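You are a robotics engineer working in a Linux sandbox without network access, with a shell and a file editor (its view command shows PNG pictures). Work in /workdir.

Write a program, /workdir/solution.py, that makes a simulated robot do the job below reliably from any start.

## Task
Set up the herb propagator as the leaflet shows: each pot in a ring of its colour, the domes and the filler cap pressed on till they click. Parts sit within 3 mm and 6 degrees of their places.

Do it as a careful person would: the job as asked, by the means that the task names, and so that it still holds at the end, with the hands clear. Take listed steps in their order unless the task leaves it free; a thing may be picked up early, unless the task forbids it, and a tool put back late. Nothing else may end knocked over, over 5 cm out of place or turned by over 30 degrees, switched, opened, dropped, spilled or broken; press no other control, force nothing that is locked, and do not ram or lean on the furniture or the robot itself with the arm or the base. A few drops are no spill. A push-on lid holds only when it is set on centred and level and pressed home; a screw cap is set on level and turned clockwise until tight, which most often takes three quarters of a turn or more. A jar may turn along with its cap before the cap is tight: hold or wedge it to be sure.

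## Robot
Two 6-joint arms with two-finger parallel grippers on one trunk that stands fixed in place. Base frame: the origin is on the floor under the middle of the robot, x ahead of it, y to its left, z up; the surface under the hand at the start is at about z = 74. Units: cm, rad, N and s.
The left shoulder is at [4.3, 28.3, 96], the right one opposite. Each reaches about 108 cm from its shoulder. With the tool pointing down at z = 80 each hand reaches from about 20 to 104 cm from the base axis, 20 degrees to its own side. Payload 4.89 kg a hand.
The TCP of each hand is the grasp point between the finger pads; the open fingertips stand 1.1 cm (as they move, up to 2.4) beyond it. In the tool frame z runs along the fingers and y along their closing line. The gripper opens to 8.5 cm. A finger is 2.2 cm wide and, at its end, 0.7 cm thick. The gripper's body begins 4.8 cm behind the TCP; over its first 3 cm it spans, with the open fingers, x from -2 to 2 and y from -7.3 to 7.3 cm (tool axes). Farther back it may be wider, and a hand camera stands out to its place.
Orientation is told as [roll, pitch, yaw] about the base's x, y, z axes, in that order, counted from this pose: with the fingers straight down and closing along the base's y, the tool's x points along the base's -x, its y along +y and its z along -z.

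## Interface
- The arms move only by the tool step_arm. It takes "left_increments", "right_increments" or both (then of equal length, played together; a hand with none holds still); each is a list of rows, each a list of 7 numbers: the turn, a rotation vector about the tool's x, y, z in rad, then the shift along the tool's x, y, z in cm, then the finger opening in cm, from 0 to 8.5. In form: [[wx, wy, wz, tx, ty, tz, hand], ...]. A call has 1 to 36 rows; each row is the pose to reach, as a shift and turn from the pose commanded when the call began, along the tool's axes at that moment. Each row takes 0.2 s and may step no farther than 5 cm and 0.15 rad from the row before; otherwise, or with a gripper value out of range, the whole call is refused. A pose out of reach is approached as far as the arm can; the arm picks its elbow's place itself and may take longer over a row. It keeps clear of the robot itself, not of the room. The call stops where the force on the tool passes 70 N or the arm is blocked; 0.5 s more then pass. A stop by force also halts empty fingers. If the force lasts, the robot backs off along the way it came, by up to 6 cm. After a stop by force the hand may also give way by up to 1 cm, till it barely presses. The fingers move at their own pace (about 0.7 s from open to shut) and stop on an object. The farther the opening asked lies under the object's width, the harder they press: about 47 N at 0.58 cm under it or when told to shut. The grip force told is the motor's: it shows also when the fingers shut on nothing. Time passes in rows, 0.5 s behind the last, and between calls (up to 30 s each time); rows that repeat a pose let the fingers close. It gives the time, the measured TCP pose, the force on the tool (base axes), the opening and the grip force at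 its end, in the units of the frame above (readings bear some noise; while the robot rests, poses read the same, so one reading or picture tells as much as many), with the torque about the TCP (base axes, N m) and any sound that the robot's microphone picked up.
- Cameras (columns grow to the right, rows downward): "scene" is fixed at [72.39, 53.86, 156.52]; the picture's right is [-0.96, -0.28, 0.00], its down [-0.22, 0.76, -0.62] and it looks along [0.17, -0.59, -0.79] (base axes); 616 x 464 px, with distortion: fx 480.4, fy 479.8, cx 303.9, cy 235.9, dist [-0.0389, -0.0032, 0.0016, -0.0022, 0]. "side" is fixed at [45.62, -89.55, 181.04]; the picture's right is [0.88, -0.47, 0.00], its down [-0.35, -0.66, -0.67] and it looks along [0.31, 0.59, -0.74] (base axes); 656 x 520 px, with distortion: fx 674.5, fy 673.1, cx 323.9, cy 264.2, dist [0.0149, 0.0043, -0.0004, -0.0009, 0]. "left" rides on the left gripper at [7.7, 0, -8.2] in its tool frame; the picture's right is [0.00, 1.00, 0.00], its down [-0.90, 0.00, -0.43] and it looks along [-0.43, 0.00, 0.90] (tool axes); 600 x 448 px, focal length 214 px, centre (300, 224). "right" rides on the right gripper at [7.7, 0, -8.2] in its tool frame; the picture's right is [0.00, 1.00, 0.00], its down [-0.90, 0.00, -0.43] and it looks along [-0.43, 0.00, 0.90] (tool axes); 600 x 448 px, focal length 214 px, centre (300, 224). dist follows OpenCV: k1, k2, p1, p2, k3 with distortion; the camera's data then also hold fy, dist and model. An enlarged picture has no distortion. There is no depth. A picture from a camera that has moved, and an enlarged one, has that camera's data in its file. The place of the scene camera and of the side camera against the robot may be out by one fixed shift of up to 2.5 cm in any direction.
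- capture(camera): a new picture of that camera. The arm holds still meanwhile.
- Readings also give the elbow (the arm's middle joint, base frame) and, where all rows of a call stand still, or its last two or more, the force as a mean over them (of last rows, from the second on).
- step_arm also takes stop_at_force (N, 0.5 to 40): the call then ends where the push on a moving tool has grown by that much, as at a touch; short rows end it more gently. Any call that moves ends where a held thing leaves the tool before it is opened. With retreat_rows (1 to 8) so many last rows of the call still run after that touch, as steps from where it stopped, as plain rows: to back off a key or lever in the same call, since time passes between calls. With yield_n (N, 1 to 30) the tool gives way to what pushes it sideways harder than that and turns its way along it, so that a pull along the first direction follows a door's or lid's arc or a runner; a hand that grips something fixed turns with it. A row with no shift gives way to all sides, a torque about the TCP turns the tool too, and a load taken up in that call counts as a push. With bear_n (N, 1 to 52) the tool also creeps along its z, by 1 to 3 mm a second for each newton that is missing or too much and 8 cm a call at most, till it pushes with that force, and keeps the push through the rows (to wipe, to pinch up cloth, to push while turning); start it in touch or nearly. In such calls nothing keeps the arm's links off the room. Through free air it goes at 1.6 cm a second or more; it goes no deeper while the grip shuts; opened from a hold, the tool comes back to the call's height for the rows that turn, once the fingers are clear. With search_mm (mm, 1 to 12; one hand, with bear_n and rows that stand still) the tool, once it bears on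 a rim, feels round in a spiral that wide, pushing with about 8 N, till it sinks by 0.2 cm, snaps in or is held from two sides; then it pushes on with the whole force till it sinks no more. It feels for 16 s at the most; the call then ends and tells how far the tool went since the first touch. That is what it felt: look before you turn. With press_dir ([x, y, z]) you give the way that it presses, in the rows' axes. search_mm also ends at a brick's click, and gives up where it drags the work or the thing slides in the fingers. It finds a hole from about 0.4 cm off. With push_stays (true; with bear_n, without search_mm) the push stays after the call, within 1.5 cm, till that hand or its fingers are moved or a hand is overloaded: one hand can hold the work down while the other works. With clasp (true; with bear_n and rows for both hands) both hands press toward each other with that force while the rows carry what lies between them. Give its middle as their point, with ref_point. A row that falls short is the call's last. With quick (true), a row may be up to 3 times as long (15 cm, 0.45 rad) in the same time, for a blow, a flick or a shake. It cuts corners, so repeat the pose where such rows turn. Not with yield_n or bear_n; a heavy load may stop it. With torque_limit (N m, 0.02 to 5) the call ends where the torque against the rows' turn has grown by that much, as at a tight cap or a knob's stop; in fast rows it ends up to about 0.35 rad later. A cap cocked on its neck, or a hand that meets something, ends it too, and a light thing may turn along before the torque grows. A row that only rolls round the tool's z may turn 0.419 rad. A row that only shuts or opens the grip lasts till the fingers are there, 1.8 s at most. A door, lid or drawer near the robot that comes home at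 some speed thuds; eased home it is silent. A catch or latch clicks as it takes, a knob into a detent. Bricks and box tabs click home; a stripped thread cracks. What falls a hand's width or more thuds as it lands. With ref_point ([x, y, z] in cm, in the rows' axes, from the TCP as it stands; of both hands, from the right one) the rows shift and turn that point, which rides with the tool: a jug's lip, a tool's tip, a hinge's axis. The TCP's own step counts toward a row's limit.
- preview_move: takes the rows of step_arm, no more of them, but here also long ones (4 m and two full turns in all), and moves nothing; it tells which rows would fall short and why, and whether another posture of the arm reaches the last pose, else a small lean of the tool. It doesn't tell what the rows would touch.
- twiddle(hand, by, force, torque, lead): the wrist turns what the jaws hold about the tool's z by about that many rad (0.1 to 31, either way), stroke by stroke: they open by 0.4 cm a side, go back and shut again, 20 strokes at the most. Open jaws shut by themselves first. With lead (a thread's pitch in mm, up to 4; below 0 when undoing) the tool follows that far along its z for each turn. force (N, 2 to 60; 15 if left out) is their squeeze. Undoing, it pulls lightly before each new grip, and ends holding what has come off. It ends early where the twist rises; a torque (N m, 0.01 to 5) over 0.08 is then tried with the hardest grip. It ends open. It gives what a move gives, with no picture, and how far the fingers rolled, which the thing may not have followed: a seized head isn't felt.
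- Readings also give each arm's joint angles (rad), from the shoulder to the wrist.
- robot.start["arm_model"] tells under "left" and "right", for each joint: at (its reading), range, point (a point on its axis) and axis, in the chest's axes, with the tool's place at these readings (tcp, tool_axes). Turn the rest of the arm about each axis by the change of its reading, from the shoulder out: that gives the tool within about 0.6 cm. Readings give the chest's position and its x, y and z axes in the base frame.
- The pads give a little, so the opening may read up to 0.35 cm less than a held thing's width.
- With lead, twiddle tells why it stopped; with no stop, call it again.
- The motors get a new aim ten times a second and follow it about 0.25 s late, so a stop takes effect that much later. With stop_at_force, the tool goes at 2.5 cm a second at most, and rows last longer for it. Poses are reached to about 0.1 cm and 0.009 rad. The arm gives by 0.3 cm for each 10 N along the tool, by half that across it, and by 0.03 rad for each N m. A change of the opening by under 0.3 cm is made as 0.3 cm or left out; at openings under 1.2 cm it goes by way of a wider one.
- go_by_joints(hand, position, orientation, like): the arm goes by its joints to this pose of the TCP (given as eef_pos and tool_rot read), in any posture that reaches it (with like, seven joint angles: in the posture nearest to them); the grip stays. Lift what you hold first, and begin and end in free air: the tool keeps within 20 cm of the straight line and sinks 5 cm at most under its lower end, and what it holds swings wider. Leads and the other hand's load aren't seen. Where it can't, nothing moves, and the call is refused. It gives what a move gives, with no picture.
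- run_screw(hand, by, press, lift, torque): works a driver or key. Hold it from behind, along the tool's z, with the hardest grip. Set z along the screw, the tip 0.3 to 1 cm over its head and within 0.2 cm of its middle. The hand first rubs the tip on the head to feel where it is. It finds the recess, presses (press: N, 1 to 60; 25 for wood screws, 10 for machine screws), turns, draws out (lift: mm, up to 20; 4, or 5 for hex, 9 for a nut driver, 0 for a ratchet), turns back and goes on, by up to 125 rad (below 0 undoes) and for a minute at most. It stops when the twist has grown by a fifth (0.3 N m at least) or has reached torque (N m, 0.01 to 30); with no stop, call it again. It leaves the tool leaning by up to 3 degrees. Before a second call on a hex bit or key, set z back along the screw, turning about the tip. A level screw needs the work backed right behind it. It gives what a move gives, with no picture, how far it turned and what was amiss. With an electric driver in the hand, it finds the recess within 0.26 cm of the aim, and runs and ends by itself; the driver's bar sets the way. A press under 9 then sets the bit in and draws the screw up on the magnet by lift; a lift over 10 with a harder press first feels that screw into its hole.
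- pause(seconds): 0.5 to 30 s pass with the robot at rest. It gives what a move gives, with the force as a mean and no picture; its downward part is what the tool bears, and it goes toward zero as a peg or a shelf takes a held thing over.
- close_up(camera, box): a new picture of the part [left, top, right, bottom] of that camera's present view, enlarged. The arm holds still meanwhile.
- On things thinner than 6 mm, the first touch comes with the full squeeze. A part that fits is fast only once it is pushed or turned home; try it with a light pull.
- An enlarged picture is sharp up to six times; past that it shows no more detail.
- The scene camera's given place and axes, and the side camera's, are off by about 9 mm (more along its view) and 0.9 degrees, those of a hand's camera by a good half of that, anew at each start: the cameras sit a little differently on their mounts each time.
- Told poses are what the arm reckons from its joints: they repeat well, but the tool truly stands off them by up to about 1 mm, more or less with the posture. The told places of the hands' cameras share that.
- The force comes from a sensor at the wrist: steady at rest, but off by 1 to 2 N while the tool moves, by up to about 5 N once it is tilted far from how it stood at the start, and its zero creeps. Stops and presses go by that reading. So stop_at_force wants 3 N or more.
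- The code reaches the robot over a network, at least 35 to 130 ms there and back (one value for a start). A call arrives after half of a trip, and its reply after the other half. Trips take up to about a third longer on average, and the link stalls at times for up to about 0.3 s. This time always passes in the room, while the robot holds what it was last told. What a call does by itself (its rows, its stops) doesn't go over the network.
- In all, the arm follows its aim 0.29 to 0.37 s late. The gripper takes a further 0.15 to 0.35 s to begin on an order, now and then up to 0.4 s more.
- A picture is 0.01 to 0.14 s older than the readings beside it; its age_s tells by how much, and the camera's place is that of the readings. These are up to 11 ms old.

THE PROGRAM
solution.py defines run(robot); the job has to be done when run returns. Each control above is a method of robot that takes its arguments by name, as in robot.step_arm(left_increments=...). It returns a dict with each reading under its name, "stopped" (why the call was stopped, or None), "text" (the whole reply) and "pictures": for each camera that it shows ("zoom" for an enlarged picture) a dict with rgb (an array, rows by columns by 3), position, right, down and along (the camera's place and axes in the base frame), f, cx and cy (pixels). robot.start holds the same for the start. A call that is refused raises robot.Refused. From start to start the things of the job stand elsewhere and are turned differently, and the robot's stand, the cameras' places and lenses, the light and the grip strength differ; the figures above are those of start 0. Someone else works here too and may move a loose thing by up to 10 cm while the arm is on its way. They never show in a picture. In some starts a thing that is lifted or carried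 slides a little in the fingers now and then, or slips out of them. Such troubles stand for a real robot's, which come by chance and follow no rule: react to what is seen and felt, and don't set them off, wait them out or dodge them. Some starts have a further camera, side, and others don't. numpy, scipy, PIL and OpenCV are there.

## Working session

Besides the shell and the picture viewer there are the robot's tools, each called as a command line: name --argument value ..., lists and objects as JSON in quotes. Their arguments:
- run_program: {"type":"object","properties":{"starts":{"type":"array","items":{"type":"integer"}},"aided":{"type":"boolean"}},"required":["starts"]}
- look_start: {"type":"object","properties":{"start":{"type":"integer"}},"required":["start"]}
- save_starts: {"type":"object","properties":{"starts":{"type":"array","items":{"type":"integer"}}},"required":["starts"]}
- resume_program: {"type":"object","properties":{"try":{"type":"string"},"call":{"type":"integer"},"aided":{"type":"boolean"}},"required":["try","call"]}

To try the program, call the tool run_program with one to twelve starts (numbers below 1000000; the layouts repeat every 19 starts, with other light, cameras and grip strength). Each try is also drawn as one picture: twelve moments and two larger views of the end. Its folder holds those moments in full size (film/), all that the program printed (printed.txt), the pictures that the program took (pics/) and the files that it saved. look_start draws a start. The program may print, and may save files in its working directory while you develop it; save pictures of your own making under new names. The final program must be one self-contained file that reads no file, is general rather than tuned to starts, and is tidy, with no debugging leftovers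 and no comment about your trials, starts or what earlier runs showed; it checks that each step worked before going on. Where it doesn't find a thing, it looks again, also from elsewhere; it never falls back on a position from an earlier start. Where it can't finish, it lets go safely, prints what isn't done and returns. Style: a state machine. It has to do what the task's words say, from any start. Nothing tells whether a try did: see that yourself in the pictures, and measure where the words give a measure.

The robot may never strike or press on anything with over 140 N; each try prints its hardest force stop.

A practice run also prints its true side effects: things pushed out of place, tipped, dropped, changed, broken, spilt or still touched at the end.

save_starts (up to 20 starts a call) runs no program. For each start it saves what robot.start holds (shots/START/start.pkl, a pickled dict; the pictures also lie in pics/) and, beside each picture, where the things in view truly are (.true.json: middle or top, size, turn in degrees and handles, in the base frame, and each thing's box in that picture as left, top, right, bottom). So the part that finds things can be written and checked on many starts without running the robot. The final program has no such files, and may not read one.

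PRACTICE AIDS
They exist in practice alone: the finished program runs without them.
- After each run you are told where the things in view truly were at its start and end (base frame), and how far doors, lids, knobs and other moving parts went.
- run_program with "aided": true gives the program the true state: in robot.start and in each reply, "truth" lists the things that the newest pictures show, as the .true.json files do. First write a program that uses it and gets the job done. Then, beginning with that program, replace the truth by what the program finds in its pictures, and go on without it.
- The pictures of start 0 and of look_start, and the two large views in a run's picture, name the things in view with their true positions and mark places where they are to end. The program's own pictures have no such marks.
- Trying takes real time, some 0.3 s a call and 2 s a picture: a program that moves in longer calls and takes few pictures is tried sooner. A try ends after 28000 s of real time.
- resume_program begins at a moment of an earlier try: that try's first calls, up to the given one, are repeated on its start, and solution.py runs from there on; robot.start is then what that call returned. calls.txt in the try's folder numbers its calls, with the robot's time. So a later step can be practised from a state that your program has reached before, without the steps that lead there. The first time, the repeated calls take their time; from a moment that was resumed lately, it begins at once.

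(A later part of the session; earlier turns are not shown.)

```bash
cd /workdir && ls && wc -l src/*.py && cat src/a_vision.py
```

```text
__pycache__
bak
build.sh
cal8.pkl
calL.npy
calR.npy
core.py
dims.py
dm.py
e1.py
e2.py
ed.py
eng.py
exp.sh
fd.py
g1.py
g10.py
g2.py
g3.py
g4.py
g5.py
g6.py
g7.py
g8.py
g9.py
h1.py
h2.py
h3.py
h4.py
h5.py
lg.sh
lib0.py
lq.sh
mont.py
off.py
pics
pk.py
runs
sf.py
shots
solution.py
spin.py
src
start0
t0.py
t0.txt
t1.py
tr.py
v
  644 src/a_vision.py
  303 src/b_arm.py
  703 src/c_job.py
   88 src/dev.py
   16 src/exp_lib.py
 1754 total
"""Set up the herb propagator in the leaflet's order.

Deck into the trough, filler cap, six pots, six domes, gauge tube, float. The hand cameras
are calibrated on the deck's rings, and every part is found by fitting its outlines to
pictures: where it stands, how it sits in the fingers, and where it has ended up.
Units are cm, rad and N.
"""
import re
from collections import Counter
from dataclasses import dataclass, field
from functools import lru_cache

import cv2
import numpy as np
from scipy import ndimage
from scipy.spatial.transform import Rotation

UP = np.array([0.0, 0.0, 1.0])
TOOL_DOWN = np.diag([-1.0, 1.0, -1.0])
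TABLE_ABOUT = 74.0
TRAY_HEIGHT = 0.4


# ---------------------------------------------------------------- geometry

def unit(vector):
    return vector / np.linalg.norm(vector, axis=-1, keepdims=True)


def wrap(angle):
    return (angle + np.pi) % (2 * np.pi) - np.pi


def ramp(value, zero, one):
    return np.clip((value - zero) / (one - zero), 0, 1)


def turn(vector):
    return Rotation.from_rotvec(vector).as_matrix()


def turn_vector(matrix):
    return Rotation.from_matrix(matrix).as_rotvec()


def tool_axes(roll_pitch_yaw):
    return Rotation.from_euler("xyz", roll_pitch_yaw).as_matrix() @ TOOL_DOWN


def tilted_axes(about_x, about_y, spin):
    return turn([about_x, about_y, 0]) @ turn(spin * UP) @ TOOL_DOWN


def axes_along(axis):
    """Axes with the given z and a level y."""
    level = np.cross(UP, axis)
    level = unit(level) if np.linalg.norm(level) > 1e-6 else np.array([0.0, 1.0, 0.0])
    return np.column_stack([np.cross(level, axis), level, axis])


@dataclass
class Pose:
    at: np.ndarray
    axes: np.ndarray = field(default_factory=lambda: np.eye(3))

    def __matmul__(self, other):
        return Pose(self.point(other.at), self.axes @ other.axes)

    def point(self, local):
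        return np.asarray(local, float) @ self.axes.T + self.at

    def local(self, point):
        return (point - self.at) @ self.axes

    def inverse(self):
        return Pose(-self.at @ self.axes, self.axes.T)

    def shifted(self, shift):
        return Pose(self.at + shift, self.axes)

    @property
    def axis(self):
        return self.axes[:, 2]

    @property
    def lean(self):
        return np.arccos(np.clip(self.axes[2, 2], -1, 1))

    @property
    def yaw(self):
        return np.arctan2(self.axes[1, 0], self.axes[0, 0])


def place(x, y, z, yaw=0.0):
    return Pose(np.array([x, y, z], float), turn(yaw * UP))


@dataclass
class Solid:
    """A box, or a cylinder along its z, about the middle of its pose."""
    pose: Pose
    half: np.ndarray
    is_round: bool = False

    def placed(self, pose):
        return Solid(pose @ self.pose, self.half, self.is_round)

    @property
    def top(self):
        return self.pose.at[2] + np.abs(self.pose.axes[2]) @ self.half

    def distance(self, points):
        p = self.pose.local(points)
        if self.is_round:
            over = np.stack([np.hypot(p[..., 0], p[..., 1]), np.abs(p[..., 2])], -1) - self.half[1:]
        else:
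            over = np.abs(p) - self.half
        return np.linalg.norm(np.maximum(over, 0), axis=-1) + np.minimum(over.max(-1), 0)

    def crossed(self, eye, points, margin=0.0, beyond=False):
        """Which sight lines pass through the solid before (or also beyond) their points."""
        start, way, half = self.pose.local(eye), (points - eye) @ self.pose.axes + 1e-9, self.half + margin
        low, high = (-half - start) / way, (half - start) / way
        near, far = np.minimum(low, high).max(1), np.maximum(low, high).min(1)
        if self.is_round:
            square = (way[:, :2] ** 2).sum(1)
            middle = -(way[:, :2] @ start[:2]) / square
            spread = np.sqrt(np.maximum(middle ** 2 - (start[:2] @ start[:2] - half[0] ** 2) / square, 0))
            near, far = np.maximum(near, middle - spread), np.minimum(far, middle + spread)
        return (near < far) & (far > 0) & (beyond | (near < 1))

    def surface(self, spacing):
        """Points on the edges and faces."""
        counts = np.ceil(2 * self.half / spacing).astype(int) + 1
        if self.is_round:
            heights = np.linspace(-self.half[2], self.half[2], counts[2])
            points = lathe(*[(self.half[0], z) for z in heights], count=max(6, 3 * counts[0]))
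        else:
            grid = np.stack(np.meshgrid(*[np.linspace(-1, 1, n) for n in counts]), -1).reshape(-1, 3)
            points = grid[np.abs(grid).max(1) == 1] * self.half
        return self.pose.point(points)


def cylinder(radius, low, high, x=0.0, y=0.0):
    return Solid(place(x, y, (low + high) / 2), np.array([radius, radius, (high - low) / 2]), True)


def block(length, width, low, high, x=0.0, y=0.0):
    return Solid(place(x, y, (low + high) / 2), np.array([length, width, high - low]) / 2)


def lathe(*profile, x=0.0, y=0.0, count=72):
    angle = np.arange(count) * 2 * np.pi / count
    return np.vstack([np.column_stack([x + r * np.cos(angle), y + r * np.sin(angle), np.full(count, z)])
                      for r, z in profile])


def rounded_plate(length, width, radius, *heights):
    corner = lathe(*[(radius, z) for z in heights], count=26)
    return corner + np.sign(corner) * [length / 2 - radius, width / 2 - radius, 0]


# ---------------------------------------------------------------- the hand

CAMERA_SLANT = np.arcsin(0.43)
CAMERA_MOUNT = Pose(np.array([7.683, 0.0, -8.155]),
                    turn([0, -CAMERA_SLANT, 0]) @ np.array([[0.0, -1, 0], [1, 0, 0], [0, 0, 1]]))
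PAD_HALF_WIDTH = 1.1


def fingertip(gap):
    """How far the fingertips stand beyond the TCP; they swing on a four-bar link."""
    return np.sqrt(5.75 ** 2 - (gap / 2 - 0.57) ** 2) - 3.3


def finger_solids(gap):
    """The fingers, their links and the palm in the tool frame."""
    half, tip = gap / 2, fingertip(gap)
    elbow = (5.9 + 0.15 * half, -6.5 - 0.6 * half)
    links = [((half + 0.38, tip), (half + 0.38, tip - 3.8), 0.36, PAD_HALF_WIDTH),
             ((half + 0.7, tip - 0.9), (half + 0.95, tip - 3.8), 0.4, 0.8),
             ((half + 0.1, tip - 4.45), (half + 3.1, tip - 5.15), 0.65, 1.35),
             ((1.2, -8.2), (half + 0.8, tip - 3.95), 0.65, 1.95),
             ((half + 2.3, tip - 4.9), elbow, 0.6, 1.3),
             ((3.0, -8.35), elbow, 0.7, 1.3)]
    solids = [block(3.2, 4.8, -8.0, -4.8), block(6.6, 7.6, -14.0, -6.8)]
    for start, end, thick, wide in links:
        for side in (1, -1):
            a, b = np.array([0, side * start[0], start[1]]), np.array([0, side * end[0], end[1]])
            along = unit(b - a)
            axes = np.column_stack([[1, 0, 0], along, np.cross([1, 0, 0], along)])
            solids.append(Solid(Pose((a + b) / 2, axes), np.array([wide, np.linalg.norm(b - a) / 2, thick])))
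    return solids


# ---------------------------------------------------------------- the parts

NEAR, FAR = -1, 1
BELOW, ABOVE = -1, 1


@dataclass
class Outline:
    """The convex outline of some points, with the colours on its two sides.

    It counts only where it lies clear of the solids in apart, with facing set only from above
    or below the part, and with side set only on its half near to or far from the camera. worth
    is how much it speaks against the part when it doesn't show.
    """
    points: np.ndarray
    inside: str
    outside: str = None
    apart: tuple = ()
    facing: int = 0
    side: int = 0
    count: int = 48
    worth: float = 1.0


@dataclass
class Marks:
    """What gives a part away in a top view: (colour, weight, x, y) at one height, blurred."""
    height: float
    blur: float
    points: list
    yaws: tuple = (0.0,)


def ring_of(colour, weight, radius):
    return [(colour, weight / 8, x, y) for x, y, _ in lathe((radius, 0), count=8)]


def spot(colour, height, radius):
    return Marks(height, 0.25, ring_of(colour, 1, 0.6 * radius) + ring_of(colour, -1, 1.5 * radius + 0.9))


@dataclass(eq=False)
class Model:
    """A kind of part, with its z along its axis.

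    band is the stretch of the axis that the pads may hold, width the part's width there and
    squeeze how much narrower the fingers are told to go; a fallen part is taken by its waist.
    In its place it reaches down by depth into what takes it; it is lowered till it touches or
    is only shy above home.
    """
    name: str
    outlines: list
    solids: list
    marks: Marks
    band: tuple = (0.0, 0.0)
    width: float = 0.0
    squeeze: float = 1.0
    depth: float = 0.0
    waist: float = None
    grip_x: float = 0.0
    clicks: bool = False
    shy: float = -0.8

    @property
    def points(self):
        return np.vstack([solid.surface(3.0) for solid in self.solids])

    @property
    def colour(self):
        return self.outlines[0].inside

    @property
    def height(self):
        return self.points[:, 2].max()

    def placed(self, pose):
        return [solid.placed(pose) for solid in self.solids]

    def middle(self, pose):
        return pose.point([0, 0, self.height / 2])


RINGS = [(colour, x, y) for colour, x in (("orange", -10.4), ("yellow", -2.8), ("purple", 4.8)) for y in (3.6, -3.6)]
FILL, LEVEL = (11.8, -3.6), (11.8, 3.6)
DECK_THICKNESS = 0.4
LEDGE_HEIGHT = 3.8


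def trough_model():
    """The trough's frame is that of the deck on its ledges."""
    outline = Outline(rounded_plate(29.1, 15.1, 0.8, 0.1 - LEDGE_HEIGHT, 0.3), "green", count=200)
    walls = [block(29.2, 0.3, -LEDGE_HEIGHT, 0.4, y=y) for y in (7.45, -7.45)]
    walls += [block(0.3, 15.2, -LEDGE_HEIGHT, 0.4, x=x) for x in (14.45, -14.45)]
    marks = [("green", weight / 26, x, y) for weight, margin in ((1, -1.5), (-1, 2.5))
             for x, y, _ in rounded_plate(29.2 + 2 * margin, 15.2 + 2 * margin, 5.0, 0)]
    return Model("trough", [outline], walls, Marks(-1.5, 1.0, marks, np.radians(np.arange(-180, 0, 4))))


def deck_model():
    knob = cylinder(1.0, 0, 2.5, x=1.0)
    outlines = [Outline(lathe((2.9, 0), x=x, y=y), colour, "pale", (knob,), ABOVE) for colour, x, y in RINGS]
    outlines += [Outline(lathe((radius, 0), x=x, y=y), "darker", "pale", (), ABOVE, NEAR, 24)
                 for radius, (x, y) in ((1.3, FILL), (0.9, LEVEL))]
    outlines.append(Outline(rounded_plate(28.4, 14.4, 0.5, 0.0), "lighter", None, (), ABOVE, FAR, 120))
    marks = [(colour, 2.5, x, y) for colour, x, y in RINGS]
    marks += [("pale", 0.2, x, y) for x, y in ((-6.6, 0), (1, 0), (8.6, 0), (12, 0), (9.2, 5.5), (9.2, -5.5))]
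    return Model("deck", outlines, [block(28.4, 14.4, -DECK_THICKNESS, 0), knob],
                 Marks(0, 2.3, marks, np.radians(np.arange(-180, 180, 4))), (0.45, 2.4), 2.0, depth=0.8, grip_x=1.0)


def pot_model(colour):
    body, collar, neck = cylinder(1.9, 0, 3.0), cylinder(2.4, 3.0, 4.8), cylinder(2.1, 4.8, 5.4)
    outlines = [Outline(lathe((1.55, 0.0), (1.95, 3.0)), colour, apart=(collar,)),
                Outline(lathe((2.4, 3.0), (2.39, 4.76)), colour, apart=(body, neck), worth=0.5),
                Outline(lathe((2.15, 5.0), (2.0, 5.4)), colour, apart=(collar,)),
                Outline(lathe((1.9, 5.39)), "soil", colour, (), ABOVE, NEAR),
                Outline(lathe((1.9, 5.26)), "soil", colour, (), ABOVE, FAR)]
    marks = Marks(5.2, 0.25, ring_of(colour, 1.2, 2.15) + ring_of("soil", 1, 1.3) + ring_of(colour, -0.5, 4.0))
    return Model(colour + " pot", outlines, [body, collar, neck, cylinder(1.5, 5.4, 6.6)], marks, (3.25, 4.8), 4.8, 0.3, 3.0, 3.9)


def dome_model():
    wall, top, knob = cylinder(2.4, 0.3, 3.0), cylinder(1.8, 3.0, 4.2), cylinder(0.62, 4.2, 4.8)
    outlines = [Outline(lathe((0.64, 4.4), (0.64, 4.75), (0.6, 4.8)), "green", facing=ABOVE),
                Outline(lathe((2.39, 0.0), (2.39, 0.27)), "green", None, (wall, top), ABOVE, count=72, worth=0.15),
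                Outline(lathe((2.39, 0.0), (2.39, 0.27)), "green", facing=BELOW, count=72)]
    return Model("dome", outlines, [cylinder(2.45, 0, 3.0), top, knob], spot("green", 4.7, 0.62),
                 (0.65, 2.7), 4.85, 0.4, 0.6, 1.5, clicks=True, shy=0.45)


def cap_model():
    plug, head = cylinder(1.17, 0, 0.8), cylinder(1.6, 0.8, 2.4)
    outlines = [Outline(lathe((1.59, 0.8), (1.59, 2.1), (1.4, 2.4)), "blue", apart=(plug,), count=72),
                Outline(lathe((1.17, 0.0), (1.17, 0.8)), "blue", apart=(head,))]
    return Model("filler cap", outlines, [plug, head], spot("blue", 2.0, 1.5), (1.1, 2.35), 3.2,
                 depth=0.8, waist=1.3, clicks=True)


def tube_model():
    lower, flange, upper = cylinder(0.83, 0, 3.2), cylinder(1.25, 3.2, 3.65), cylinder(0.83, 3.65, 7.6)
    outlines = [Outline(lathe((1.25, 3.2), (1.25, 3.7)), "green", apart=(upper,)),
                Outline(lathe((0.85, 3.65), (0.85, 7.6)), "glass", apart=(flange,)),
                Outline(lathe((0.85, 0.0), (0.85, 3.2)), "glass", apart=(flange, upper))]
    marks = Marks(3.5, 0.25, ring_of("green", 1.4, 1.05) + ring_of("green", -1, 2.6))
    return Model("gauge tube", outlines, [lower, flange, upper], marks, (5.4, 7.5), 1.65, depth=3.2, waist=1.6)


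def float_model():
    shaft, tip = cylinder(0.5, 0, 7.9), cylinder(0.5, 7.9, 9.9)
    outlines = [Outline(lathe((0.48, 7.9), (0.48, 9.7), (0.36, 9.9)), "red"),
                Outline(lathe((0.48, 0.0), (0.48, 7.9)), "grey", apart=(tip,), count=72)]
    return Model("float", outlines, [shaft, tip], spot("red", 9.0, 0.5), (8.1, 9.75), 1.0, depth=7.8, waist=4.5)


TROUGH, DECK, DOME, CAP, TUBE, FLOAT = trough_model(), deck_model(), dome_model(), cap_model(), tube_model(), float_model()
POTS = {colour: pot_model(colour) for colour in ("orange", "yellow", "purple")}


# ---------------------------------------------------------------- pictures

HUES = {"orange": (21, 14, 0.42), "yellow": (53, 11, 0.42), "purple": (272, 28, 0.25), "blue": (214, 16, 0.5),
        "green": (145, 27, 0.24), "red": (357, 13, 0.48), "glass": (205, 28, 0.12)}
GAMMA = 2.2


def to_hsv(rgb):
    return cv2.cvtColor(np.ascontiguousarray(rgb, np.float32), cv2.COLOR_RGB2HSV)


def likeness(hsv, colour):
    """How well white-balanced pixels match a named colour, from 0 to 1."""
    hue, saturation, value = np.moveaxis(hsv, -1, 0)
    if colour == "pale":
        return ramp(saturation, 0.3, 0.15) * ramp(value, 0.35, 0.5)
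    if colour == "grey":
        return ramp(saturation, 0.3, 0.15) * ramp(value, 0.25, 0.4)
    if colour == "soil":
        return ramp(value, 0.5, 0.38) * ramp(saturation, 0.68, 0.55)
    middle, spread, least = HUES[colour]
    off = np.abs((hue - middle + 180) % 360 - 180)
    return ramp(off, spread + 4, spread - 3) * ramp(saturation, least - 0.07, least + 0.07) * ramp(value, 0.07, 0.14)


def edge_likeness(inner, outer, outline):
    """How well pairs of pixels match the two sides of an outline."""
    a, b = to_hsv(inner), to_hsv(outer)
    if outline.inside == "darker":
        return ramp(a[..., 2] / (b[..., 2] + 1e-3), 0.9, 0.75) * likeness(b, outline.outside)
    if outline.inside == "lighter":
        return ramp(b[..., 2] / (a[..., 2] + 1e-3), 0.9, 0.75) * likeness(a, "pale")
    if outline.inside in ("grey", "glass"):
        return likeness(a, outline.inside)
    beside = likeness(b, outline.outside) if outline.outside else 1 - likeness(b, outline.inside)
    return likeness(a, outline.inside) * beside


@dataclass
class Camera:
    """What has been learnt about a hand camera."""
    mount: Pose = field(default_factory=lambda: CAMERA_MOUNT)
    gain: np.ndarray = field(default_factory=lambda: np.ones(3, np.float32))
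    calibrated: bool = False


class Picture:
    def __init__(self, shot, camera, gap):
        self.camera = camera
        self.pixels = shot["rgb"].astype(np.float32) / 255
        self.focal = shot["f"]
        self.centre = np.array([shot["cx"], shot["cy"]]) - 0.5
        self.size = np.array(self.pixels.shape[1::-1])
        told = Rotation.from_matrix(np.column_stack([shot["right"], shot["down"], shot["along"]])).as_matrix()
        self.tool = Pose(np.array(shot["position"], float), told) @ CAMERA_MOUNT.inverse()
        self.fingers = [solid.placed(self.tool) for solid in finger_solids(gap)]

    @property
    def eye(self):
        return self.tool @ self.camera.mount

    def project(self, points):
        p = self.eye.local(points)
        depth = np.maximum(p[:, 2], 0.1)
        return self.centre + self.focal * p[:, :2] / depth[:, None], depth

    def sample(self, uv):
        uv = uv.astype(np.float32)
        return cv2.remap(self.pixels, uv[..., 0], uv[..., 1], cv2.INTER_LINEAR, borderMode=cv2.BORDER_REPLICATE) * self.camera.gain

    def shows(self, points, screens=()):
        uv, depth = self.project(points)
        seen = (depth > 1) & (uv > 3).all(1) & (uv < self.size - 4).all(1)
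        eye = self.eye.at
        for solid in [*self.fingers, *screens]:
            seen[seen] = ~solid.crossed(eye, points[seen], 0.08)
        return seen


# ---------------------------------------------------------------- fitting outlines

@dataclass
class Edges:
    """Outline points (in the part's frame) with the edges that a picture shows for them."""
    picture: Picture
    points: np.ndarray
    normals: np.ndarray
    found: np.ndarray
    weights: np.ndarray
    outline: np.ndarray


def trace(picture, outline, pose):
    """Evenly spaced points of an outline as the picture sees it, with their outward normals."""
    uv, depth = picture.project(pose.point(outline.points))
    hull = cv2.convexHull(uv.astype(np.float32), returnPoints=False)[:, 0]
    first, second = hull, np.roll(hull, -1)
    sides = uv[second] - uv[first]
    lengths = np.linalg.norm(sides, axis=1) + 1e-9
    ends = np.cumsum(lengths)
    along = (np.arange(outline.count) + 0.5) * ends[-1] / outline.count
    k = np.searchsorted(ends, along)
    share = 1 - (ends[k] - along) / lengths[k]
    share = share * depth[first[k]] / (share * depth[first[k]] + (1 - share) * depth[second[k]])
    points = outline.points[first[k]] * (1 - share[:, None]) + outline.points[second[k]] * share[:, None]
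    normals = sides[k, ::-1] * [1, -1] / lengths[k, None]
    world, eye = pose.point(points), picture.eye.at
    keep = np.full(len(points), outline.facing * (eye - world[0]) @ pose.axis >= 0)
    for solid in outline.apart:
        keep &= ~solid.crossed(pose.local(eye), points, 0.03, beyond=True)
    if outline.side:
        rise = picture.project(world + 0.1 * pose.axis)[0] - picture.project(world)[0]
        keep &= outline.side * (rise * normals).sum(1) > 0
    return points[keep], normals[keep]


def find_edges(picture, uv, normals, outline, reach):
    """The best matching edge within reach (pixels) along each normal, and how well it matches."""
    step = max(0.5, reach / 20)
    side = max(2, int(round(2.0 / step)))
    span = int(np.ceil(reach / step)) + side
    offsets = np.arange(-span, span + 1) * step
    line = uv[:, None] + offsets[None, :, None] * normals[:, None]
    across = (normals[:, ::-1] * [1, -1])[:, None]
    profile = sum(picture.sample(line + shift * across) for shift in (-1.2, 0, 1.2)) / 3
    inner, outer, middle = profile[:, :-2 * side], profile[:, 2 * side:], offsets[side:-side]
    contrast = np.linalg.norm(inner - outer, axis=2)
    match = edge_likeness(inner, outer, outline) * ramp(contrast, 0.03, 0.1)
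    best = (match * np.sqrt(contrast) * np.exp(-0.5 * (middle / reach) ** 2)).argmax(1)
    rows, between, offset = np.arange(len(uv)), offsets[1:] - step / 2, middle[best]
    fall = np.maximum(-np.diff(np.einsum("nkc,nc->nk", profile ** GAMMA, (inner - outer)[rows, best])), 0) ** 2
    for _ in range(3):
        near = (fall + 1e-12) * np.exp(-0.5 * ((between - offset[:, None]) / (0.8 * side * step)) ** 2)
        offset = near @ between / near.sum(1)
    return uv + offset[:, None] * normals, match[rows, best]


def observe(picture, model, pose, reach, screens):
    traced = [trace(picture, outline, pose) for outline in model.outlines]
    points, normals = np.vstack([t[0] for t in traced]), np.vstack([t[1] for t in traced])
    index = np.repeat(np.arange(len(traced)), [len(t[0]) for t in traced])
    seen = picture.shows(pose.point(points), screens)
    points, normals, index = points[seen], normals[seen], index[seen]
    uv, depth = picture.project(pose.point(points))
    weights = np.zeros(len(points))
    for k in np.unique(index):
        own = index == k
        pixels = np.clip(reach * picture.focal / depth[own].mean(), 2, 90)
        uv[own], weights[own] = find_edges(picture, uv[own], normals[own], model.outlines[k], pixels)
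    return Edges(picture, points, normals, uv, weights, index)


def misfit(edges, pose):
    """Edge errors in pixels, their gradients by the points' places, and the points."""
    picture, world = edges.picture, pose.point(edges.points)
    uv, depth = picture.project(world)
    gradient = np.column_stack([picture.focal * edges.normals, -(edges.normals * (uv - picture.centre)).sum(1)])
    return ((uv - edges.found) * edges.normals).sum(1), gradient / depth[:, None] @ picture.eye.axes.T, world


@dataclass
class Fit:
    pose: Pose
    matched: np.ndarray
    seen: np.ndarray
    score: float


def fit(model, guess, pictures, slack, reach=0.6, screens=(), frame=None, camera=None):
    """Move a part from its guessed pose till its outlines lie on the pictures' edges.

    slack is the guess's uncertainty along and about the axes of frame. With a camera given,
    its place on the hand is fitted too.
    """
    frame = np.eye(3) if frame is None else frame
    pivot = np.array([0, 0, sum(model.band) / 2])
    sigma = np.r_[slack, [1.0, 1.0, 1.0, 0.02, 0.02, 0.02] if camera else []]
    change, pose, mount = np.zeros(len(sigma)), guess, camera.mount if camera else None
    reaches = [reach] + [r for r in (1.0, 0.6, 0.35, 0.2, 0.12) if r < reach]
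    for reach in reaches:
        views = [observe(picture, model, pose, reach, screens) for picture in pictures]
        for _ in range(4):
            normal, pull = np.diag(sigma ** -2.0), change / sigma ** 2
            for edges in views:
                error, gradient, world = misfit(edges, pose)
                columns = [gradient @ frame, np.cross(world - pose.point(pivot), gradient) @ frame]
                if camera:
                    tool, eye = edges.picture.tool, edges.picture.eye
                    columns += [-gradient @ tool.axes, -np.cross(world - eye.at, gradient) @ tool.axes]
                jacobian = np.hstack(columns)
                scale = np.maximum(0.6, 0.25 * reach * np.linalg.norm(gradient, axis=1))
                weight = edges.weights / (1 + (error / scale) ** 2) / (3 * scale ** 2)
                normal += jacobian.T @ (jacobian * weight[:, None])
                pull += jacobian.T @ (error * weight)
            change -= np.linalg.solve(normal, pull)
            axes = turn(frame @ change[3:6]) @ guess.axes
            pose = Pose(guess.point(pivot) + frame @ change[:3] - axes @ pivot, axes)
            if camera:
                camera.mount = Pose(mount.at + change[6:9], turn(change[9:]) @ mount.axes)
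    matched, seen = np.zeros((2, len(model.outlines)))
    for picture in pictures:
        edges = observe(picture, model, pose, 0.15, screens)
        error, gradient, _ = misfit(edges, pose)
        close = np.abs(error) < np.maximum(1.2, 0.07 * np.linalg.norm(gradient, axis=1))
        np.add.at(matched, edges.outline, close & (edges.weights > 0.3))
        np.add.at(seen, edges.outline, 1)
    worth = np.array([outline.worth for outline in model.outlines])
    return Fit(pose, matched, seen, matched @ worth / (seen @ worth + 6))


# ---------------------------------------------------------------- finding parts

CELL = 0.25
WORK_AREA = np.stack(np.meshgrid(np.arange(56, 118, CELL), np.arange(-72, 72, CELL), indexing="ij"), -1)


def top_view(picture, height):
    """The work area's colours, were everything at the given height."""
    points = np.dstack([WORK_AREA, np.full(WORK_AREA.shape[:2], height)])
    uv, depth = picture.project(points.reshape(-1, 3))
    inside = (depth > 1) & (uv > 0).all(1) & (uv < picture.size).all(1)
    view = picture.sample(np.clip(uv, 0, 2000).reshape(WORK_AREA.shape))
    return to_hsv(view), inside.reshape(view.shape[:2])


def sightings(model, picture, height, count):
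    """The poses, likeliest first, at which an upright part with its origin at that height may be."""
    marks = model.marks
    hsv, inside = top_view(picture, height + marks.height)
    maps = {colour: cv2.GaussianBlur(likeness(hsv, colour) * inside, (0, 0), marks.blur / CELL)
            for colour in {point[0] for point in marks.points}}
    best, best_yaw = np.zeros((2, *inside.shape), np.float32)
    for yaw in marks.yaws:
        sums, axes = dict.fromkeys(maps, 0), turn(yaw * UP)[:2, :2]
        for colour, weight, x, y in marks.points:
            sums[colour] += weight * np.roll(maps[colour], -np.round(axes @ [x, y] / CELL).astype(int), (0, 1))
        score = np.clip(list(sums.values()), 0, 1.5).prod(0) ** (1 / len(sums))
        best_yaw[score > best] = yaw
        best = np.maximum(best, score)
    peaks = np.argwhere((best > 0.25) & (best == ndimage.maximum_filter(best, 11)))
    peaks = sorted(map(tuple, peaks), key=lambda cell: -best[cell])[:count]
    return [place(*WORK_AREA[cell], height, best_yaw[cell]) for cell in peaks]


def white_gain(picture, deck=None):
    """Gains that make the deck's white neutral or, till the deck is found, the palest things in view."""
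    if deck is None:
        darkest = picture.pixels.min(2)
        white = picture.pixels[darkest >= np.percentile(darkest, 97)]
    else:
        points = deck.point([[x, y, 0] for x in (-13.6, -6.6, 8.6, 9.6, 13.6) for y in (-6.4, -5.8, -0.4, 0.4, 5.8, 6.4)])
        white = picture.sample(picture.project(points[picture.shows(points)])[0][None])[0] / picture.camera.gain
    return (0.92 / np.median(white, axis=0)).astype(np.float32)


def strays(model, picture, points, known):
    """Which points of a grid the picture shows in the part's colour, with no known solid in line."""
    flat = points.reshape(-1, 3)
    uv, depth = picture.project(flat)
    hsv = to_hsv(picture.sample(np.clip(uv, 0, 2000).reshape(len(points), -1, 2)))
    hit = (likeness(hsv, model.colour).ravel() > 0.5) & (depth > 1) & (uv > 0).all(1) & (uv < picture.size).all(1)
    for solid in known:
        hit[hit] = ~solid.crossed(picture.eye.at, flat[hit], 0.4, beyond=True)
    return hit.reshape(points.shape[:-1]).astype(np.float32)


def stray_spots(model, picture, height, known):
    """Where a fallen part may lie, each with the share of the view there that has its colour."""
    points = np.dstack([WORK_AREA, np.full(WORK_AREA.shape[:2], height)])
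    cover = cv2.GaussianBlur(strays(model, picture, points, known), (0, 0), 1.5 / CELL)
    peaks = np.argwhere((cover > 0.025) & (cover == ndimage.maximum_filter(cover, 25)))
    return [(cover[cell], points[cell]) for cell in map(tuple, peaks)]


def any_way_up(model, spot, pictures, known, table):
    """The poses, likeliest first, in which a round part may lie within 5 cm of a spot."""
    span, heights = np.arange(-9, 9, CELL), np.arange(-4, 15, CELL)
    grid = np.stack(np.meshgrid(spot[0] + span, spot[1] + span, table + heights, indexing="ij"), -1)
    votes = ndimage.gaussian_filter(sum(strays(model, picture, grid, known) for picture in pictures), 1.0)
    cells = np.arange(votes.size).reshape(votes.shape)[16:-16:2, 16:-16:2, 16:-16:2].ravel()
    middles, strides = grid.reshape(-1, 3)[cells], np.array(votes.strides) // votes.itemsize
    coloured = np.vstack([outline.points[::6] for outline in model.outlines if outline.inside == model.colour])
    middle, guesses = coloured.mean(0), []
    for lean in np.radians(np.arange(0, 181, 18)):
        for heading in np.linspace(0, 2 * np.pi, int(1 + 19 * np.sin(lean)), endpoint=False):
            axes = turn(heading * UP) @ turn([0, lean, 0])
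            offsets = np.round((coloured - middle) @ axes.T / CELL).astype(int) @ strides
            score = votes.ravel()[cells[:, None] + offsets].mean(1)
            score *= middles[:, 2] + ((model.points - middle) @ axes[2]).min() > table - 1.0
            guesses.append((score.max(), Pose(middles[score.argmax()] - axes @ middle, axes)))
    return [pose for _, pose in sorted(guesses, key=lambda guess: -guess[0])]
```

```bash
cd /workdir && cat src/b_arm.py
```

```text
# ---------------------------------------------------------------- the arms

SIDE_OFFSET, WRIST_LINK, WRIST_TO_TCP, WRIST_RADIUS = 13.4, 10.0, 24.2, 4.6
FULL_STRETCH, ROLL_LIMIT = 81.6, 2.92
FULLY_OPEN = 8.5
MOST_ROWS = 36
STAND_OFF = 7.0


@dataclass
class Posture:
    """How an arm stands for a tool pose; joints are points along its wrist."""
    heading: float
    stretch: float
    roll: float
    joints: np.ndarray


class Arm:
    def __init__(self, robot, side):
        self.robot, self.side = robot, side
        self.base = np.add(robot.start["chest position"], robot.start["arm_model"][side]["point"][0])
        self.sign = np.sign(self.base[1])
        shot = robot.start["pictures"][side]
        self.focal, self.picture_size = shot["f"], np.array(shot["rgb"].shape[1::-1])
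        self.camera = Camera()
        self.reading = robot.start
        self.opening = FULLY_OPEN
        self.clicked = False

    @property
    def pose(self):
        return Pose(np.array(self.reading[self.side + "_eef_pos"]), tool_axes(self.reading[self.side + "_tool_rot"]))

    @property
    def force(self):
        return np.array(self.reading[self.side + "_ft_force"])

    @property
    def gap(self):
        return self.reading[self.side + "_finger_gap"]

    def holds(self, model):
        return abs(self.gap - model.width) < 0.45 and self.reading[self.side + "_grip_force"] > 4

    def posture(self, pose):
        outer = pose.at - WRIST_TO_TCP * pose.axis
        x, y, _ = outer - self.base
        heading = np.arctan2(y, x) + self.sign * np.arcsin(SIDE_OFFSET / max(np.hypot(x, y), SIDE_OFFSET))
        across = np.array([-np.sin(heading), np.cos(heading), 0.0])
        link = unit(np.cross(pose.axis, across))
        inner = outer - WRIST_LINK * link
        stretch = np.sqrt(((inner - self.base) ** 2).sum() - SIDE_OFFSET ** 2)
        joints = [outer, inner, inner - 2.4 * link] + [inner + self.sign * k * across for k in (6, 12, 17)]
        return Posture(heading, stretch, np.arctan2(link @ pose.axes[:, 1], -link @ pose.axes[:, 0]), np.array(joints))

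    def angles(self, pose):
        """The tool's tilt about the base's x and y, and its spin counted the way round that the wrist can go."""
        posture, across = self.posture(pose), np.cross(pose.axis, UP)
        tilt = across * np.arccos(np.clip(-pose.axis[2], -1, 1)) / (np.linalg.norm(across) + 1e-12)
        spin, expected = Pose(pose.at, turn(-tilt) @ pose.axes @ TOOL_DOWN).yaw, posture.heading - posture.roll
        return np.array([tilt[0], tilt[1], expected + wrap(spin - expected)])

    def leg(self, start, goal, step):
        """The poses of a straight move that starts and ends gently."""
        first, last = self.angles(start), self.angles(goal)
        angle = np.linalg.norm((last - first)[:2]) + abs((last - first)[2])
        length = max(np.linalg.norm(goal.at - start.at) / step, angle / 0.145)
        steps = np.r_[0.5, np.ones(max(int(np.ceil(length)) - 1, 0)), 0.5]
        return [Pose(start.at + share * (goal.at - start.at), tilted_axes(*(first + share * (last - first))))
                for share in np.cumsum(steps) / steps.sum()]

    def play(self, rows, **options):
        self.reading = self.robot.step_arm(**{self.side + "_increments": np.array(rows).tolist()}, **options)
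        self.clicked |= bool(re.search("heard.*(snap|click)", self.reading["text"]))
        return not self.reading["stopped"]

    def move(self, *goals, opening=None, step=4.5, **options):
        """Go through the goals in turn; False if the hand was stopped on the way."""
        self.opening = self.opening if opening is None else opening
        while goals:
            start = self.pose
            legs = [self.leg(a, b, step) for a, b in zip((start, *goals), goals)]
            path = sum(legs, [])[:MOST_ROWS]
            rows = [[*turn_vector(start.axes.T @ pose.axes), *start.local(pose.at), self.opening] for pose in path]
            if not self.play(rows, **options):
                return False
            if np.linalg.norm(self.pose.at - path[-1].at) > 1.5:
                return False
            goals = goals[(np.cumsum([len(leg) for leg in legs]) <= MOST_ROWS).sum():]
        return True

    def feel(self, *goals):
        """Go slowly and stop at a touch."""
        return self.move(*goals, step=0.45, stop_at_force=5)

    def rise(self, height):
        return self.move(self.pose.shifted(height * UP), step=2.5)

    def draw_back(self):
        return self.move(self.pose.shifted(-STAND_OFF * self.pose.axis), step=2.5)

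    def grip(self, opening):
        self.opening = opening
        self.play([[0, 0, 0, 0, 0, 0, opening]])

    def look(self, points=None):
        """A picture from the hand, enlarged round the points if any are given."""
        if points is None:
            return Picture(self.robot.capture(camera=self.side)["pictures"][self.side], self.camera, self.gap)
        size = self.picture_size
        ahead = (self.pose @ self.camera.mount).local(points)
        uv = size / 2 + self.focal * ahead[:, :2] / np.maximum(ahead[:, 2:], 1)
        half = size / 2 * np.clip(((np.ptp(uv, axis=0) + 24) / size).max(), 1 / 6, 1)
        return self.close_up(np.clip((uv.min(0) + uv.max(0)) / 2, half, size - half), half)

    def tiles(self):
        """The view beyond the fingers, in pieces that show twice the detail."""
        size = self.picture_size
        return [self.close_up(size * [x, y], size / 4) for x in (0.26, 0.74) for y in (0.26, 0.6)]

    def close_up(self, middle, half):
        box = np.round(np.r_[middle - half, middle + half]).astype(int).tolist()
        return Picture(self.robot.close_up(camera=self.side, box=box)["pictures"]["zoom"], self.camera, self.gap)

    def vantage(self, target, distance, turned, pitch, roll=0.0):
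        """A pose whose camera sees the target beyond the fingers, drawn in till it is within reach."""
        outward = unit((target - self.base) * [1, 1, 0])
        axes = tool_axes([roll, pitch, np.arctan2(outward[1], outward[0]) + 0.17 * self.sign + turned])
        sight = axes @ CAMERA_MOUNT.axes @ unit(np.array([0, -0.15, 1]))
        pose = Pose(target - distance * sight - axes @ CAMERA_MOUNT.at, axes)
        pose.at[2] = max(pose.at[2], TABLE_ABOUT + 17)
        while self.posture(pose).stretch > FULL_STRETCH - 2:
            pose = pose.shifted(-outward)
        return pose

    def rest_pose(self):
        turned = np.clip(-self.posture(self.pose).roll, -2.6, 2.6)
        return Pose(self.base + [48, 6 * self.sign, 9], tool_axes([0, 0, 0.4 * self.sign + turned]))


# ---------------------------------------------------------------- planning grips

SPINS = [place(0, 0, 0, spin) for spin in np.radians(np.arange(0, 360, 5))]
CAMERA_BEYOND_DECK = np.array([abs(spin.yaw + np.pi / 2) < 0.45 for spin in SPINS])
PITCHES = (0.2, 0.3, 0.4, 0.5, 0.6, 0.7, 0.8, 0.9, 1.0)
FINGER_PLAY = 1.3
LEAST_ROOM, AMPLE_ROOM = 0.2, 1.3
TURN_COST, SLANT_COST = 0.08, 0.4


def hand_solids(width, opening):
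    """The hand as it closes from an opening on a part's width."""
    fingers = [solid.placed(place(0, 0, fingertip(width) - fingertip(opening))) for solid in finger_solids(opening)]
    camera = block(4.0, 4.0, -3.6, 0.6).placed(Pose(CAMERA_MOUNT.at, turn([0, -CAMERA_SLANT, 0])))
    return fingers + [camera, block(2.4, 3.6, -13.2, -8.6, x=-4.8), cylinder(WRIST_RADIUS, -20, -12)]


@lru_cache
def hand_points(width, opening):
    return np.vstack([solid.surface(0.55 if solid.half.min() < 0.5 else 1.2) for solid in hand_solids(width, opening)])


def pinch(model, pitch):
    """The tool's pose on a part's axis, the pads as far down their band as they may go."""
    axes = tool_axes([0, pitch, 0])
    height = model.band[0] + min(PAD_HALF_WIDTH * abs(np.sin(pitch)), 0.3 * np.ptp(model.band))
    return Pose(height * UP - fingertip(model.width) * axes[:, 2], axes)


def spin_costs(arm, anchor, tool, points, obstacles, floor):
    """For each spin of the tool about the anchor's axis: what it costs in room, reach and slant, and the wrist's roll."""
    poses = [anchor @ spin @ tool for spin in SPINS]
    postures = [arm.posture(pose) for pose in poses]
    rolls = np.array([posture.roll for posture in postures])
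    stretch = np.array([max(posture.stretch, arm.posture(pose.shifted(10 * UP)).stretch)
                        for pose, posture in zip(poses, postures)])
    slant = np.array([np.pi - pose.lean for pose in poses])
    level = np.array([abs(pose.axes[2, 1]) < 0.35 for pose in poses])
    usable = np.flatnonzero((np.abs(rolls) < ROLL_LIMIT) & (stretch < FULL_STRETCH - 0.4) & (slant < 1.05) & level)
    costs = np.full(len(SPINS), np.inf)
    if len(usable):
        cloud = np.array([np.vstack([poses[k].point(points), postures[k].joints]) for k in usable])
        girth = np.r_[np.zeros(len(points)), np.full(cloud.shape[1] - len(points), WRIST_RADIUS)]
        lowest = (cloud[..., 2] - girth).min(0)
        room = [(cloud[..., 2] - girth).min(1) - floor]
        for solid in obstacles:
            low = lowest < solid.top + AMPLE_ROOM
            if low.any():
                room.append((solid.distance(cloud[:, low]) - girth[low]).min(1))
        tight = (np.maximum(AMPLE_ROOM - np.array(room), 0) ** 2).sum(0) + 0.3 * ramp(stretch[usable], 78, FULL_STRETCH)
        costs[usable] = np.where(np.min(room, axis=0) > LEAST_ROOM, tight + SLANT_COST * slant[usable], np.inf)
    return costs, rolls


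@dataclass
class Grip:
    """tool is the hand's pose in the part's frame, spin the turn that the part is given for its place.

    With next_grip, the part is brought to the meeting pose and handed to the other arm.
    """
    arm: Arm
    tool: Pose
    spin: Pose
    cost: float
    next_grip: "Grip" = None
    meeting: Pose = None


@dataclass
class Site:
    """A part's pose with what is round it and under it."""
    pose: Pose
    obstacles: list
    floor: float


def plan_grip(arm, model, start, goal):
    """The roomiest way for an arm to take a part from one site to another, or None."""
    points, handle = hand_points(model.width, model.width + FINGER_PLAY), place(model.grip_x, 0, 0)
    roll_now, best = arm.posture(arm.pose).roll, None
    for pitch in PITCHES + tuple(-pitch for pitch in PITCHES if start.pose.lean > 0.5):
        if best and best.cost < SLANT_COST * (abs(pitch) + abs(start.pose.lean - abs(pitch))):
            continue
        tool = pinch(model, pitch)
        taking, take_rolls = spin_costs(arm, start.pose @ handle, tool, points, start.obstacles, start.floor)
        if np.isinf(taking).all():
            continue
        putting, put_rolls = spin_costs(arm, goal.pose @ handle, tool, points, goal.obstacles, goal.floor)
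        total = 0.3 * (pitch < 0) + (taking + TURN_COST * np.abs(take_rolls - roll_now))[:, None] + putting
        total += TURN_COST * np.abs(take_rolls[:, None] - put_rolls)
        if model is DECK:
            total[~np.diag(CAMERA_BEYOND_DECK)] = np.inf
        take, put = np.unravel_index(total.argmin(), total.shape)
        if total[take, put] < (best.cost if best else np.inf):
            best = Grip(arm, handle @ SPINS[take] @ tool, SPINS[put] @ SPINS[take].inverse(), total[take, put])
    return best


def waist_grips(arm, model, start):
    """The ways in which an arm can lift a fallen part by its waist, roomiest first."""
    points, grips = hand_points(model.width, model.width + FINGER_PLAY), []
    for pitch in np.outer(np.arange(1.2, 3.0, 0.2), [1, -1]).ravel():
        axes = tool_axes([0, pitch, 0])
        above_floor = start.pose.point(model.waist * UP)[2] - start.floor
        beyond = np.clip(above_floor - 1.2, 0.25, 0.9)
        tool = Pose(model.waist * UP + (beyond - fingertip(model.width)) * axes[:, 2], axes)
        costs = spin_costs(arm, start.pose, tool, points, start.obstacles, start.floor)[0] + 0.6 * abs(pitch)
        if np.isfinite(costs.min()):
            grips.append(Grip(arm, SPINS[costs.argmin()] @ tool, SPINS[0], costs.min()))
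    return sorted(grips, key=lambda grip: grip.cost)


def meeting_pose(giver, giving, taking, point):
    """The part's pose at which two tools reach down to it in a V, each from its own side."""
    down, across = unit(giving.axis + taking.axis), unit(giving.axis - taking.axis)
    axes = np.diag([giver.sign, -giver.sign, -1]) @ np.array([np.cross(across, down), across, down])
    return Pose(point - axes @ taking.at, axes)


def plan_hand_over(giver, taker, model, start, goal, point):
    """A way for one arm to lift a fallen part and for the other to take it over at a point, or None."""
    opening = model.width + FINGER_PLAY
    points = hand_points(model.width, opening)
    front = points[points[:, 2] > -12]
    for grip in waist_grips(giver, model, start)[:4]:
        hand = [solid.placed(grip.tool) for solid in hand_solids(model.width, opening)]
        options = []
        for pitch in PITCHES[:7]:
            tool = pinch(model, pitch)
            putting = spin_costs(taker, goal.pose, tool, points, goal.obstacles, goal.floor)[0]
            for spin in SPINS[::2] if np.isfinite(putting.min()) else ():
                taking = spin @ tool
                between = np.arccos(taking.axis @ grip.tool.axis)
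                if not 1.0 < between < 2.6:
                    continue
                meeting = meeting_pose(giver, grip.tool, taking, point)
                roll = max(abs(giver.posture(meeting @ grip.tool).roll), abs(taker.posture(meeting @ taking).roll))
                parting = [0 * UP] + [way * k for way in (grip.tool.axis, -taking.axis) for k in (1.5, 3.0)]
                cloud = np.vstack([taking.point(front) + shift for shift in parting])
                room = min(solid.distance(cloud).min() for solid in hand)
                if room > 0.5 and roll < ROLL_LIMIT - 0.3:
                    cost = grip.cost + putting.min() + 2 * max(AMPLE_ROOM - room, 0) ** 2 + 0.3 * between
                    second = Grip(taker, taking, SPINS[putting.argmin()] @ spin.inverse(), cost)
                    options.append(Grip(giver, grip.tool, grip.spin, cost, second, meeting))
        if options:
            return min(options, key=lambda option: option.cost)
    return None


def plan_press(arm, top, obstacles, floor):
    """The tool's pose with the lower edge of the shut fingertips on a point, or None."""
    roll_now, options = arm.posture(arm.pose).roll, []
    for pitch in PITCHES[:6]:
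        axes = tool_axes([0, pitch, 0])
        tool = Pose(-axes @ [0.25 - PAD_HALF_WIDTH, 0, fingertip(0)], axes)
        costs, rolls = spin_costs(arm, Pose(top), tool, hand_points(0, 0), obstacles, floor)
        costs += 1.1 * pitch + 0.15 * np.abs(rolls - roll_now)
        options.append((costs.min(), Pose(top) @ SPINS[costs.argmin()] @ tool))
    cost, pose = min(options, key=lambda option: option[0])
    return pose if np.isfinite(cost) else None
```

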